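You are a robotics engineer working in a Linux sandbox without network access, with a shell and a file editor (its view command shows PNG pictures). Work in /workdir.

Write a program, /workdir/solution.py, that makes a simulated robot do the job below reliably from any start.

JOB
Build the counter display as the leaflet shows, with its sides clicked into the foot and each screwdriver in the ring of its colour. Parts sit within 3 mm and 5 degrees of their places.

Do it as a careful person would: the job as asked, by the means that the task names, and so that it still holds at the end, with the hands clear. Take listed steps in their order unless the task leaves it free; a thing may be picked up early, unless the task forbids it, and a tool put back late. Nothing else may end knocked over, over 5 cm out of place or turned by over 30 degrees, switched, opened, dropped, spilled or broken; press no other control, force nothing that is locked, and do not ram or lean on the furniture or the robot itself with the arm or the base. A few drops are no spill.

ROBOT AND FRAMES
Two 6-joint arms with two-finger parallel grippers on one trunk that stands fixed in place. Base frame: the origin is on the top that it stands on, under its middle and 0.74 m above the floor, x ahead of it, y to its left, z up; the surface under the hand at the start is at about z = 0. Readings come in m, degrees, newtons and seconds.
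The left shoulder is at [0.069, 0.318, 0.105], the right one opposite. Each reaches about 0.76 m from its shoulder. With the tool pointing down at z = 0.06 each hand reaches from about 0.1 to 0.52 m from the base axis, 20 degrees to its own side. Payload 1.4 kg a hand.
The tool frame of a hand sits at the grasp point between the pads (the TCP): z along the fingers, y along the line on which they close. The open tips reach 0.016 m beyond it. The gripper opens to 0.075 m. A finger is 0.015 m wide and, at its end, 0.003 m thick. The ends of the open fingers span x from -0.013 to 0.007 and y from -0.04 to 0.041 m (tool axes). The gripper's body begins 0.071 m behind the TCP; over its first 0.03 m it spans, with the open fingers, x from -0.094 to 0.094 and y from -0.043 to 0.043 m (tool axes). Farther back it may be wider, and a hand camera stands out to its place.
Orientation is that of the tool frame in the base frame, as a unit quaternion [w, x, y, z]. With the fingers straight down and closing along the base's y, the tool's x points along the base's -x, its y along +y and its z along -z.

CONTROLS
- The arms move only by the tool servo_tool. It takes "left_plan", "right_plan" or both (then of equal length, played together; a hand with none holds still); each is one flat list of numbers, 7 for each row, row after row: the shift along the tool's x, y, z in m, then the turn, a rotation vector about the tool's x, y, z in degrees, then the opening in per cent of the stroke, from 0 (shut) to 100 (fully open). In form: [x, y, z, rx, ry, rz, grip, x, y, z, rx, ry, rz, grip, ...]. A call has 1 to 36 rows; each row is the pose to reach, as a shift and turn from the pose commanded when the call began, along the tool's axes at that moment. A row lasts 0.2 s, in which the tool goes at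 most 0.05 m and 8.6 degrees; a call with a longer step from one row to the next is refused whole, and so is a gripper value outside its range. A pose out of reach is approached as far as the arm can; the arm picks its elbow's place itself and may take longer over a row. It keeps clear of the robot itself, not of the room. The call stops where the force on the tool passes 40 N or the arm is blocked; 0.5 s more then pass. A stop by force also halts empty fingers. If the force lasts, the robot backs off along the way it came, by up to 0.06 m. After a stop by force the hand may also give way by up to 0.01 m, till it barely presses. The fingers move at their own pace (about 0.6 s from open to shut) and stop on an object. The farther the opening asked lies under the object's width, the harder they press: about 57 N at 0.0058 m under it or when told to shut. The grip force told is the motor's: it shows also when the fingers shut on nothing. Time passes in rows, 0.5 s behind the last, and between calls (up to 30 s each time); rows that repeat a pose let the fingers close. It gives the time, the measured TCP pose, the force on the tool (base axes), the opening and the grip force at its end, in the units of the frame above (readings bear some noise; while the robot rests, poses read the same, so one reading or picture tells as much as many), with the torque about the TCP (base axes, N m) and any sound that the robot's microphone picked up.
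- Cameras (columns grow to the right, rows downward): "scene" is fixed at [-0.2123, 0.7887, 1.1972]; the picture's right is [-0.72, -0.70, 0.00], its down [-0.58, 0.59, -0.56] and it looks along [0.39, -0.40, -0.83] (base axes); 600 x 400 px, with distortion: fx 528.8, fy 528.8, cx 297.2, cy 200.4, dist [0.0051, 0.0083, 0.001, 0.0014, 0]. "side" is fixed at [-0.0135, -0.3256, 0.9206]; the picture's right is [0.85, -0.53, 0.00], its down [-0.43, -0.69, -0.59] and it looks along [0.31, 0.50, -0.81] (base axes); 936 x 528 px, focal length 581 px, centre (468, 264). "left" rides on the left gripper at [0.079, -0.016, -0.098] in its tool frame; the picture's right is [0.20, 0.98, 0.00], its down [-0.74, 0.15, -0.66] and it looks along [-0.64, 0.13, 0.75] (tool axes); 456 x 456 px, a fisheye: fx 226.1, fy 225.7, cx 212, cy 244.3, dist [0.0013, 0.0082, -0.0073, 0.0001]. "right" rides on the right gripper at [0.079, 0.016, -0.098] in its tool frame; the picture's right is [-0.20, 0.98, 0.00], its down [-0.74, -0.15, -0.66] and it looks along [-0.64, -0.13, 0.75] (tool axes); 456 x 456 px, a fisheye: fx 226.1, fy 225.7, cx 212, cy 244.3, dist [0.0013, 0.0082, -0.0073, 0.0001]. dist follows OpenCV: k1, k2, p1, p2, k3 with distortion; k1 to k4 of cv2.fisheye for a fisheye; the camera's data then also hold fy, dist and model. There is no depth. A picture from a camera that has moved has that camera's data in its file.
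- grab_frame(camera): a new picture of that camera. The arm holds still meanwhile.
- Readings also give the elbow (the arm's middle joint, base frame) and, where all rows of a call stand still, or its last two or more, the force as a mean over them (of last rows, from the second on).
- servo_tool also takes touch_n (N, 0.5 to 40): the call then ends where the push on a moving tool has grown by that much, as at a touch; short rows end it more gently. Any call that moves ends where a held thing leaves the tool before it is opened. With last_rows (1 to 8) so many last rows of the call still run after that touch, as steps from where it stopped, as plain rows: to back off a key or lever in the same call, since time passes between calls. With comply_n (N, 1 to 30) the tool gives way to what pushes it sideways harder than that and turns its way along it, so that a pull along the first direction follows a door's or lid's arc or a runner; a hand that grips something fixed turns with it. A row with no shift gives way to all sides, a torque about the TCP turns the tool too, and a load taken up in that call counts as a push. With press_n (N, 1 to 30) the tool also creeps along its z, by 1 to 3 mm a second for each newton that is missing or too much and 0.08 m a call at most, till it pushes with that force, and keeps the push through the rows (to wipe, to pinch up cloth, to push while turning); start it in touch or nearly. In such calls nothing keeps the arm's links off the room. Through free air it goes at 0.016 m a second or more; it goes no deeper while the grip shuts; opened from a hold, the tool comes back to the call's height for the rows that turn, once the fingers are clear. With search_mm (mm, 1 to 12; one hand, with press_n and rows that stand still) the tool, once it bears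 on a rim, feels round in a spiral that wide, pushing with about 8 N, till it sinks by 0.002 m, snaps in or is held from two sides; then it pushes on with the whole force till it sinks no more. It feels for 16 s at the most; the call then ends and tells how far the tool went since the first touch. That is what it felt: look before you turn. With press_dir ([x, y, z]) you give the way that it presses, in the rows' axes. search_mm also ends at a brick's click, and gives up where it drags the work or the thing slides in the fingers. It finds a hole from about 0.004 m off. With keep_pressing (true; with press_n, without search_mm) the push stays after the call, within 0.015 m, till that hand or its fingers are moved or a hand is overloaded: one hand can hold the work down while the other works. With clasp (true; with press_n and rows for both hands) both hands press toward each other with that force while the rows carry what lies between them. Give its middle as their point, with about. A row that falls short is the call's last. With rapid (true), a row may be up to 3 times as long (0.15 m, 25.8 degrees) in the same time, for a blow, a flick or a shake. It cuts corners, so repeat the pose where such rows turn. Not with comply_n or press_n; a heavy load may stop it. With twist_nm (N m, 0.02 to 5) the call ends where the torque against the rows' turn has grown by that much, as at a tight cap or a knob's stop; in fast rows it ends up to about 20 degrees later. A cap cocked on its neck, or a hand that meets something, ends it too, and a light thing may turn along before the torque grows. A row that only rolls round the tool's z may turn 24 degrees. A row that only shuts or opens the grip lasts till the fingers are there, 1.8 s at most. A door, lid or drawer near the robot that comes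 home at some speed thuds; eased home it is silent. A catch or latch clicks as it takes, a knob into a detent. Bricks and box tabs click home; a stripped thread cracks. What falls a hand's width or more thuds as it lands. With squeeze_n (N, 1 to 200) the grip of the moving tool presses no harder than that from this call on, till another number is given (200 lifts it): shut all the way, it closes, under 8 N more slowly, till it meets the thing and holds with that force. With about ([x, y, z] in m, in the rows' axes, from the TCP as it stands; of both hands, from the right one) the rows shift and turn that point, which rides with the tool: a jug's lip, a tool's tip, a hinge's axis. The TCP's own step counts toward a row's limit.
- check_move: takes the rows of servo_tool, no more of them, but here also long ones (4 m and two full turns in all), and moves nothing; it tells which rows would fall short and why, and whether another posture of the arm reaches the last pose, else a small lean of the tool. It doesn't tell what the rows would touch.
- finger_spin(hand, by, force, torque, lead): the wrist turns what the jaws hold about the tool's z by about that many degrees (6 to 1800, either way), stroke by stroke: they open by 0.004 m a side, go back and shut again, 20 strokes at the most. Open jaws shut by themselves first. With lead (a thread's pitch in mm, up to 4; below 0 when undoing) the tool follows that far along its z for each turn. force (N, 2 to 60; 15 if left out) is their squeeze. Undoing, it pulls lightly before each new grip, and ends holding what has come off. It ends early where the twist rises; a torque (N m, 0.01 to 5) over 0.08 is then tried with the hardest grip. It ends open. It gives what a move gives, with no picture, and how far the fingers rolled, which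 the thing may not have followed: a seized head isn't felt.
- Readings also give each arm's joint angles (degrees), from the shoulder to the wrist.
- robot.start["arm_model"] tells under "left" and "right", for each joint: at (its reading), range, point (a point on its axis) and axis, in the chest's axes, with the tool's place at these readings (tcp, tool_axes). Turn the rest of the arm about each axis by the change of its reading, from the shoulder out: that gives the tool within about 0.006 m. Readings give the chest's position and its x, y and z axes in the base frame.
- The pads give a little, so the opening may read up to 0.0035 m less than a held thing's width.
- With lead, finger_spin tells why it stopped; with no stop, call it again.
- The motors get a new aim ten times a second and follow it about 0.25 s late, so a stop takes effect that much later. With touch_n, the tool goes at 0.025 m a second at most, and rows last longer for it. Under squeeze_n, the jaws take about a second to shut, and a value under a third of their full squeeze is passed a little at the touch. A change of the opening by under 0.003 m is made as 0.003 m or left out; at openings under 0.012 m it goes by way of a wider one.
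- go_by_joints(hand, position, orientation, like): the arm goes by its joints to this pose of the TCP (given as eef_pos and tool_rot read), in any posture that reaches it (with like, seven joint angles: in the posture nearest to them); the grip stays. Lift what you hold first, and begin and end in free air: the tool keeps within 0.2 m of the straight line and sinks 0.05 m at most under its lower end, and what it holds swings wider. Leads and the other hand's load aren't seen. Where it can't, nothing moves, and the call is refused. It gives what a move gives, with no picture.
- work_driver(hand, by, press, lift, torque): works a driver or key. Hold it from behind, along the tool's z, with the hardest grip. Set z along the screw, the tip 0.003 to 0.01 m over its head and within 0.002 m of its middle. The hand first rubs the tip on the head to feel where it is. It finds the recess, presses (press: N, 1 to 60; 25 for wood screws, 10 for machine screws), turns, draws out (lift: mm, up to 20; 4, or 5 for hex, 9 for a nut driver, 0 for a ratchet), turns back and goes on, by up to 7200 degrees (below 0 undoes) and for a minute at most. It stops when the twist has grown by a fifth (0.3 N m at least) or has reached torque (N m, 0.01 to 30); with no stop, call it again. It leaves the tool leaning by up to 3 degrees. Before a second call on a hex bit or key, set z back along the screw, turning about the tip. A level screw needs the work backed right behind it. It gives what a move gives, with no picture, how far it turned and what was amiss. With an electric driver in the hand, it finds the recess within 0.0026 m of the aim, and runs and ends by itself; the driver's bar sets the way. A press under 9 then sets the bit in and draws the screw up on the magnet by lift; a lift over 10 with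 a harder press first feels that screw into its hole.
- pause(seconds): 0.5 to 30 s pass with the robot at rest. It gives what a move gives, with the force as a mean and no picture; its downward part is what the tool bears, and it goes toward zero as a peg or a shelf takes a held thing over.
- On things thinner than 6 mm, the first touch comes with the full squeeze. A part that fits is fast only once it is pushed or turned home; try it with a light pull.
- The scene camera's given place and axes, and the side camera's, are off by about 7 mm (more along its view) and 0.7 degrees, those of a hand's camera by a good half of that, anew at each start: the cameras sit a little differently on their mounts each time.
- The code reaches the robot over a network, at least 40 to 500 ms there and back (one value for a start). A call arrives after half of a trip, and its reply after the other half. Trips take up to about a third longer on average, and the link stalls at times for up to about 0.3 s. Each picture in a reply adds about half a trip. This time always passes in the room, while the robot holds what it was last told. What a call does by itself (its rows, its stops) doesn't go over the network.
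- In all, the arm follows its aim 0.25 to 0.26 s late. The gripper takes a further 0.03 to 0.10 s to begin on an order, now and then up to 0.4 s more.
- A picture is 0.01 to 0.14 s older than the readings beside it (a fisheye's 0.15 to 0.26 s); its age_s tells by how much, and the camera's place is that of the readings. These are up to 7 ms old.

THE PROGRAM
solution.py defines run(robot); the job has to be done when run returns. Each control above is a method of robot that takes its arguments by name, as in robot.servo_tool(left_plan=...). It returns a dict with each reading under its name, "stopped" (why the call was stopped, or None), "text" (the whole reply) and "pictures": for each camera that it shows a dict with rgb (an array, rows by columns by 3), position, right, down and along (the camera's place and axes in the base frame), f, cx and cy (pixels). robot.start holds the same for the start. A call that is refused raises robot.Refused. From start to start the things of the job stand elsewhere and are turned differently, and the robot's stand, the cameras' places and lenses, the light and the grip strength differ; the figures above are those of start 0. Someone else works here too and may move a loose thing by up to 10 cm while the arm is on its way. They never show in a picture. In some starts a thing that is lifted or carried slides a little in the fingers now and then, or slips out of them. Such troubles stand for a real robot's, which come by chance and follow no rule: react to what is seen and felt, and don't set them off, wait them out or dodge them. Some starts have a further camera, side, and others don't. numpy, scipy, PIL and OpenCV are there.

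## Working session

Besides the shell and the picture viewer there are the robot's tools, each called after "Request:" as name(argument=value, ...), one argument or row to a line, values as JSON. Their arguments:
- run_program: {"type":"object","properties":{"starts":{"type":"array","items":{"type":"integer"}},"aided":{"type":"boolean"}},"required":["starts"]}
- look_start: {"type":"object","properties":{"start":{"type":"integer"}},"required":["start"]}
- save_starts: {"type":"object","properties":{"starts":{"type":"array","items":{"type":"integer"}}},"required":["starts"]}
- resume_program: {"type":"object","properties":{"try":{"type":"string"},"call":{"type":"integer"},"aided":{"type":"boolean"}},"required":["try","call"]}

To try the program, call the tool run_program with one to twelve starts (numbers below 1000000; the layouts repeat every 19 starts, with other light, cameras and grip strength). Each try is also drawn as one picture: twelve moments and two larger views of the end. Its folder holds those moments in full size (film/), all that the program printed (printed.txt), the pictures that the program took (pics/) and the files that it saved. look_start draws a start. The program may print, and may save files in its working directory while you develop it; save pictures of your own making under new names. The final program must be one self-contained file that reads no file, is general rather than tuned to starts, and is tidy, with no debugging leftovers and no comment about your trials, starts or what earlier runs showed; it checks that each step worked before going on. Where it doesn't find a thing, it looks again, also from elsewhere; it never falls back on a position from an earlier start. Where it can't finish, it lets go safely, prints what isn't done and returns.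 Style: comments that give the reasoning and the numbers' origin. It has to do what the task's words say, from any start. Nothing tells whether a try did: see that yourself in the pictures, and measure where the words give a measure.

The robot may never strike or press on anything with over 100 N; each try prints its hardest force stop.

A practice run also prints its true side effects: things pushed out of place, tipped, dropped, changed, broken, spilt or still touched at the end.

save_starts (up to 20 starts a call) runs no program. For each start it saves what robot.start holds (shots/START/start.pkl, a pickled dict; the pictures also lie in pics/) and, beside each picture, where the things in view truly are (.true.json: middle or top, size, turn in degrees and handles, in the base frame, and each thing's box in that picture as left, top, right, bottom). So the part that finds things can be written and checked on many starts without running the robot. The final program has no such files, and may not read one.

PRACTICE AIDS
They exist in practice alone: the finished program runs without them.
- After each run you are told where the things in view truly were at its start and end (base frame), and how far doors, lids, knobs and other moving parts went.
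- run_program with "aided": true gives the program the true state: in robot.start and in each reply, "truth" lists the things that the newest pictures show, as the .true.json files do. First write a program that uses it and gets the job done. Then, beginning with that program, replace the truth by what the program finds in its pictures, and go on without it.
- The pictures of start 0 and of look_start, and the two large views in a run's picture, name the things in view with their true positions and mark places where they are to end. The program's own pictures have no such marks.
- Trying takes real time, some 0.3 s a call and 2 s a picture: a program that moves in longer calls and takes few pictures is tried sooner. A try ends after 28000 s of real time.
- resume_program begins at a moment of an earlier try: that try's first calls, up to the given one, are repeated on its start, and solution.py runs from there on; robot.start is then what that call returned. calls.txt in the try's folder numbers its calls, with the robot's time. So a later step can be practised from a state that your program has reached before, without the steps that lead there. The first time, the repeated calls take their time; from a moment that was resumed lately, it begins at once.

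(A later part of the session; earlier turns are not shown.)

```bash
cd /workdir; cat dev/build.sh; cat dev/x0.py; wc -l src/*
```

```text
#!/bin/bash
# usage: build.sh [main.py]  -> solution.py with debug hooks; no argument: final
cd /workdir
python3 - "$@" <<'P'
import glob,sys
s='\n\n'.join(open(f).read() for f in sorted(glob.glob('src/*.py')))
if len(sys.argv)>1: s+=open('dev/debug.py').read()+'\n'+open(sys.argv[1]).read()
exec(compile(s,'solution.py','exec'),{});open('solution.py','w').write(s)
P

   181 src/a_geometry.py
   269 src/b_shapes.py
   681 src/c_vision.py
   139 src/d_planner.py
   191 src/e_robot.py
   337 src/f_grasps.py
   211 src/g_handling.py
   409 src/h_job.py
  2418 total
```

```bash
cd /workdir; dev/build.sh dev/x0.py; wc -l solution.py; tail -5 solution.py
```

```text
2569 solution.py
            with open('glide.txt', 'a') as f:
                f.write(' '.join(f'{v:.2f}' for v in [COUNT[1], arm.name == 'right', way * 1e3, slack * 1e3, len(rec) - 1, *((rec[0][0] - reads[-1])[:3, 3] * 1e3), *q0, *solve_joints(arm.base, aim0)[0], *solve_joints(arm.base, reads[-1])[0], *rec[0][1], *rec[0][2]]) + '\n')
Worker.glide = glide
```

Request:
run_program(
  starts=[94],
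)

```text
start 94: the program ran to its end; ended at 1492 s after 662 calls; force stops 0; side effects: none; picture: runs/045_start94/film.png
truly, at the start (base frame, m): display foot middle [0.345, -0.036, 0.013], turned 91.0 degrees; display sign middle [0.356, -0.389, 0.06], turned -1.0 degrees; green stubby screwdriver middle [0.137, 0.144, 0.013], turned -17.0 degrees; orange stubby screwdriver middle [0.154, 0.285, 0.013], turned 22.0 degrees; two-hole rail middle [0.144, -0.062, 0.007], turned 72.0 degrees; red screwdriver middle [0.374, 0.214, 0.013], turned 97.0 degrees; blue screwdriver middle [0.411, 0.297, 0.013], turned 106.0 degrees; yellow screwdriver middle [0.366, 0.147, 0.013], turned 93.0 degrees; three-hole rail middle [0.476, -0.019, 0.007], turned -84.0 degrees; stepped display side middle [0.318, -0.248, 0.101], turned -91.0 degrees; stepped display side middle [0.317, -0.318, 0.101], turned -91.0 degrees; slotted panel rest middle [0.357, -0.319, 0.013], turned -91.0 degrees; yellow selector cam middle [0.265, -0.473, 0.029], turned -20.0 degrees; green grease tin middle [0.395, 0.52, 0.008], turned -90.0 degrees; yellow bit holder carton middle [0.245, 0.51, 0.008], turned 5.0 degrees; clear model cover middle [0.425, -0.57, 0.012], turned -90.0 degrees
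truly, at the end (base frame, m): display foot middle [0.325, -0.051, 0.013], turned -97.0 degrees; display sign middle [0.375, -0.057, 0.216], turned 83.0 degrees; green stubby screwdriver middle [0.293, -0.01, 0.098], turned -127.0 degrees; orange stubby screwdriver middle [0.283, -0.085, 0.098], turned -129.0 degrees; two-hole rail middle [0.288, -0.047, 0.081], turned -97.0 degrees; red screwdriver middle [0.345, 0.019, 0.136], turned -74.0 degrees; blue screwdriver middle [0.338, -0.052, 0.136], turned -69.0 degrees; yellow screwdriver middle [0.329, -0.123, 0.136], turned -107.0 degrees; three-hole rail middle [0.337, -0.052, 0.129], turned -97.0 degrees; stepped display side middle [0.339, 0.058, 0.102], turned -97.0 degrees; stepped display side middle [0.311, -0.16, 0.102], turned -97.0 degrees; yellow selector cam middle [0.265, -0.473, 0.029], turned -20.0 degrees; yellow bit holder carton middle [0.245, 0.51, 0.008], turned 5.0 degrees; toothed ratchet wheel middle [0.275, -0.56, 0.025], turned -90.0 degrees; brown mailer right inner wall middle [0.25, 0.629, 0.002], turned to -0.0 degrees (shut 90.0, open 0.0); brown mailer right wall top middle [0.25, 0.66, 0.002], turned to -0.0 degrees (shut 90.0, open 0.0)
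truly, parts that move: brown mailer right inner wall turns from 90 (shut) to 0 (open) degrees: -0 at the start, -0 to -0 on the way, -0 at the end; brown mailer right wall top turns from 90 (shut) to 0 (open) degrees: -0 at the start, -0 to -0 on the way, -0 at the end; brown mailer right front ear turns from 90 (shut) to 0 (open) degrees: -0 at the start, -0 to -0 on the way, -0 at the end; brown mailer right outer wall turns from 90 (shut) to 0 (open) degrees: -0 at the start, -0 to -0 on the way, -0 at the end
[215] The display is built.
```

View /workdir/runs/045_start94/film.png

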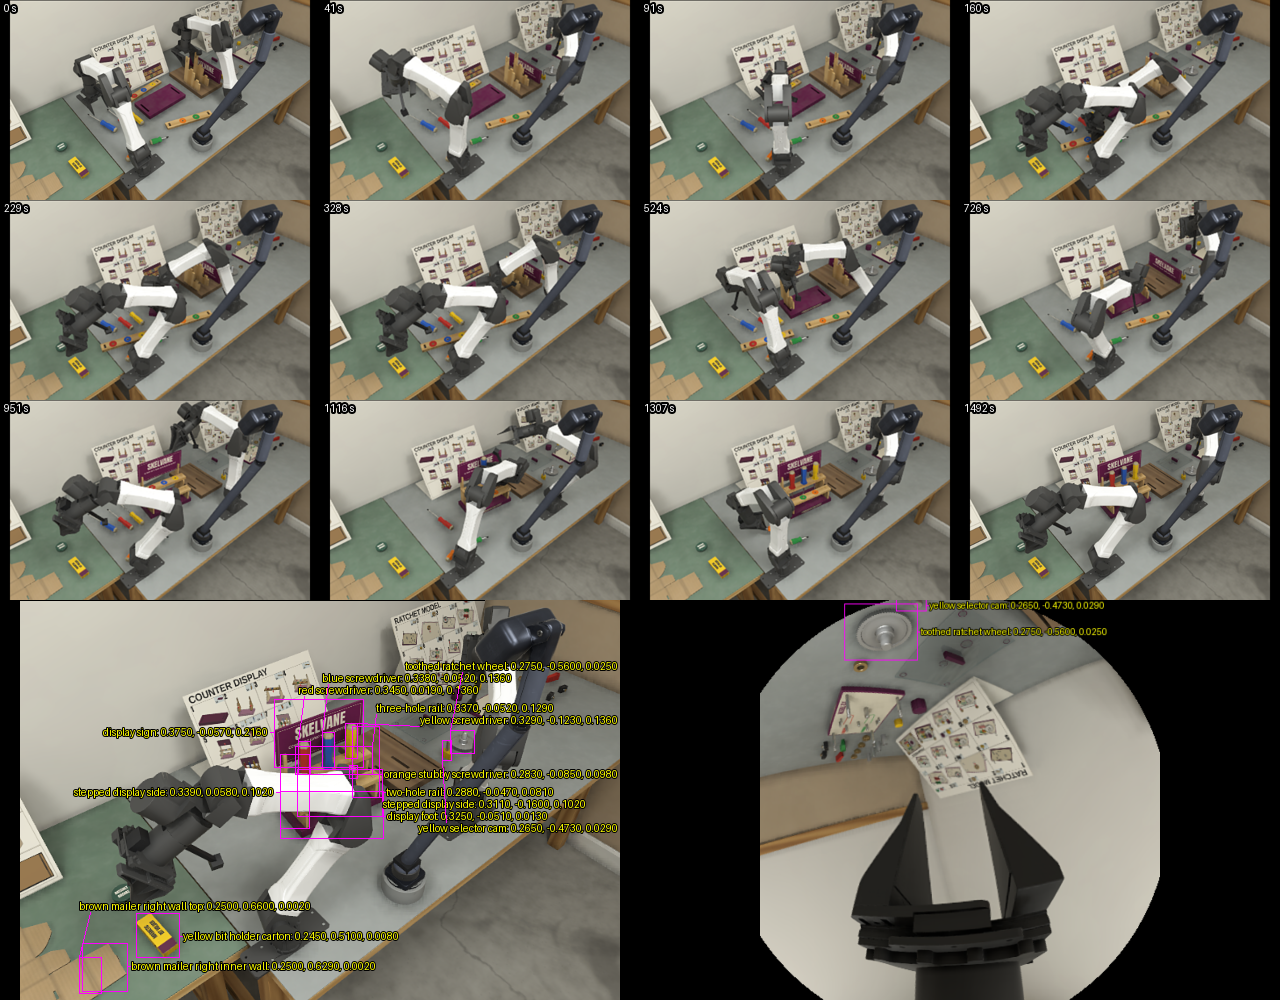

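```bash
cd /workdir; grep -v "^  look\|bear\|     in hand\|checkpoint\|seen\|found" runs/045_start94/log.txt | cut -c1-130 | tail -90
```

```text
     drag [-2.9  1.7 -1.3  0.   1.2 -0.7] 7.7 [ 3.2 -4.8 -0.6]
     drag [ 4.5 -1.9 -2.4 -0.6  0.4 -2.6] 8.0 [0.6 2.4 1.1]
     foot [359.55 -59.57] -54.2 w 0.0151
     drag [-0.3  1.3 -0.5  0.2  0.1  0. ] 6.5 [ 1.8 -7.2  0.5]
     drag [ 0.5 -2.  -1.7 -0.3  1.5 -2.6] 6.9 [-0.4  2.9  2.1]
     foot [354.54 -56.78] -36.4 w 0.0151
 SLID [354.73 -56.65] -36.53751945362599
 SLIDE [(355.0, -57.0, -37), (343.0, -50.0, -37), (343.0, -50.0, -4), (331.0, -51.0, -4)]
 FOOT MOVED
 FOOT MOVED
     drag [-5.4 -2.4 -1.6 -0.6  1.  -0.3] 6.2 [ 9.4 -4.  -0.1]
     drag [ 1.  -1.8 -1.7 -0.5  0.   0.4] 5.1 [3.  2.1 0.6]
     drag [ 3.3  1.  -2.4 -0.2 -0.2  0.4] 5.5 [ 8.5 -7.1  0.2]
     drag [-0.4  0.8 -1.6 -0.3 -0.3 -1.8] 5.8 [ 3.7 -1.3 -0.5]
     foot [344.96 -50.29] -30.7 w 0.0151
     drag [-0.   2.3 -1.9  0.2 -0.6 -1. ] 6.2 [-6.6  6.1 -1.6]
     drag [-2.3  1.2 -1.7  0.2 -0.1 -1.3] 6.9 [-7.3  1.4 -0.5]
     drag [-2.6 -1.1 -0.8 -0.2 -0.2 -2. ] 7.3 [0.2 2.1 0.3]
     foot [328.32 -48.45] -10.7 w 0.0151
     drag [ 4.7  0.8 -2.   0.  -1.2 -0.6] 6.9 [-7.   2.4 -3.1]
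     drag [-4.6  1.3 -1.6  0.1  0.4 -1. ] 6.0 [-4.2  1.9  0. ]
     drag [-4.8 -2.1 -0.2 -0.5  0.5 -1.5] 6.1 [1.8 2.4 0.2]
     foot [318.66 -48.67] -7.3 w 0.0151
 FOOT MOVED
 SLID [316.8  -48.37] -7.02902771387241
 OUTLOOK 0.97
INSTALL first side t 472.1 call 188
 PICK first side right at [-5.  0. 80.] z [ 0.5   0.   -0.87] x [-0.87  0.   -0.5 ]
   clamp w 0.0084 [-0.2  0.  -0.   0.   0.1  0. ]
   call 222 None snap F [-0.4, 0.2, 15.3] w 0.0084
     confirm [0.1 0.2 0.3] rot [-0.1 -0.3  0.2]
 DONE first side [0. 0. 0.] rot [ 0. -0. -0.]
INSTALL second side t 556.1 call 227
 PICK second side right at [ 3.  0. 88.] z [ 0.5   0.   -0.87] x [-0.87  0.   -0.5 ]
   clamp w 0.0084 [-0.1  0.  -0.5  0.   0.3  0. ]
   call 259 None snap F [-0.6, -0.3, 15.8] w 0.0084
     confirm [-0.3 -0.2  1. ] rot [-0.1 -0.2  0. ]
 DONE second side [-0.  0.  0.] rot [ 0. -0.  0.]
INSTALL three-hole rail t 637.4 call 264
 PICK three-hole rail right at [  0. -30.  20.] z [ 0.    0.5  -0.87] x [-0.   -0.87 -0.5 ]
   clamp w 0.0389 [-2.7  0.  -1.9 -0.  -0.1  0. ]
     confirm [-0.  -0.3  1.  -0.1 -0.3  0.9] rot [-0.  -0.2  0. ]
 DONE three-hole rail [0. 0. 0. 0. 0. 0.] rot [-0.  0.  0.]
INSTALL two-hole rail t 716.2 call 299
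 PICK two-hole rail left at [  0. -15.  23.] z [-0.   -0.09 -1.  ] x [-0.   -1.    0.09]
   clamp w 0.0392 [ 0.2  0.   0.  -0.  -0.1  0. ]
 LAY two-hole rail [0.22 0.21 0.  ]
 PICK two-hole rail left at [ 0. 15. 23.] z [ 0.   -0.09 -1.  ] x [-0.    1.   -0.09]
   clamp w 0.0392 [ 0.2  0.  -0.9 -0.   0.1 -0. ]
     confirm [-0.2 -0.1  0.2 -0.4 -0.1  0.9] rot [0.2 0.  0. ]
 DONE two-hole rail [-0.  0.  0. -0.  0.  0.] rot [-0.  0. -0.]
INSTALL sign t 851.9 call 366
 PICK sign right at [ 0. 30. 98.] z [ 0.   -0.87 -0.5 ] x [-0.    0.5  -0.87]
   clamp w 0.0043 [-1.   0.   0.2  0.  -0.   0. ]
     confirm [ 0.3 -0.  -0.8 -0.7 -0.  -0.6] rot [ 0.1 -0.1 -0.3]
 DONE sign [-0. -0.  0. -0. -0.  0.] rot [-0.  0.  0.]
INSTALL yellow driver t 943.2 call 419
 PICK yellow driver right at [ 7.  0. 59.] z [-0.89  0.   -0.45] x [-0.45  0.    0.89]
   clamp w 0.0278 [ 1.1  0.  -0.2  0.   0.2  0. ]
     confirm [ 0.2  1.2 -1.9] rot [-0.  -0.2  0.9]
 DONE yellow driver [ 0.2  1.2 -1.9] rot [-0.  -0.2  0.9]
INSTALL blue driver t 1028.3 call 457
 PICK blue driver left at [12. -3. 59.] z [-0.92  0.21 -0.34] x [-0.33  0.08  0.94]
   clamp w 0.0273 [-1.5  0.  -1.2 -0.  -0.4  0. ]
     refit blue driver
     refit blue driver
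     confirm [-0.1  0.9 -1.9] rot [-0.2  0.  -0.4]
 DONE blue driver [-0.1  0.9 -1.9] rot [-0.2  0.  -0.4]
INSTALL red driver t 1125.1 call 501
 PICK red driver left at [ 7.  0. 59.] z [-0.89  0.   -0.45] x [-0.45  0.    0.89]
   clamp w 0.0278 [-0.7  0.  -0.8  0.  -0.2  0. ]
     refit red driver
     refit red driver
     confirm [ 1.4  3.4 -1.3] rot [-0.5  1.3  0. ]
 DONE red driver [ 1.4  3.4 -1.3] rot [-0.5  1.3  0. ]
INSTALL orange driver t 1258.1 call 567
 PICK orange driver left at [  8.   2. -15.] z [-0.96 -0.22  0.17] x [0.17 0.04 0.98]
   clamp w 0.0046 [ 0.4 -0.  -0.8 -0.  -0.2 -0. ]
 LAY orange driver [0.25 0.24 0.01]
 PICK orange driver left at [ 7.  0. 34.] z [-0.94  0.   -0.34] x [ 0.34 -0.   -0.94]
   clamp w 0.0278 [ 0.1  0.  -0.8  0.  -0.  -0. ]
     confirm [-0.5  0.9  0.2] rot [-0.2 -0.   1.2]
 DONE orange driver [-0.5  0.9  0.2] rot [-0.2 -0.   1.2]
INSTALL green driver t 1390.3 call 624
 PICK green driver left at [10.  2. 31.] z [-0.97 -0.22  0.  ] x [-0. -0. -1.]
   clamp w 0.0267 [-0.3 -0.  -0.6  0.  -0.2  0. ]
     confirm [-0.  -0.3  0.1] rot [-0.2 -1.  -4.4]
 DONE green driver [-0.  -0.3  0.1] rot [-0.2 -1.  -4.4]
 REVIEW
The display is built.
```

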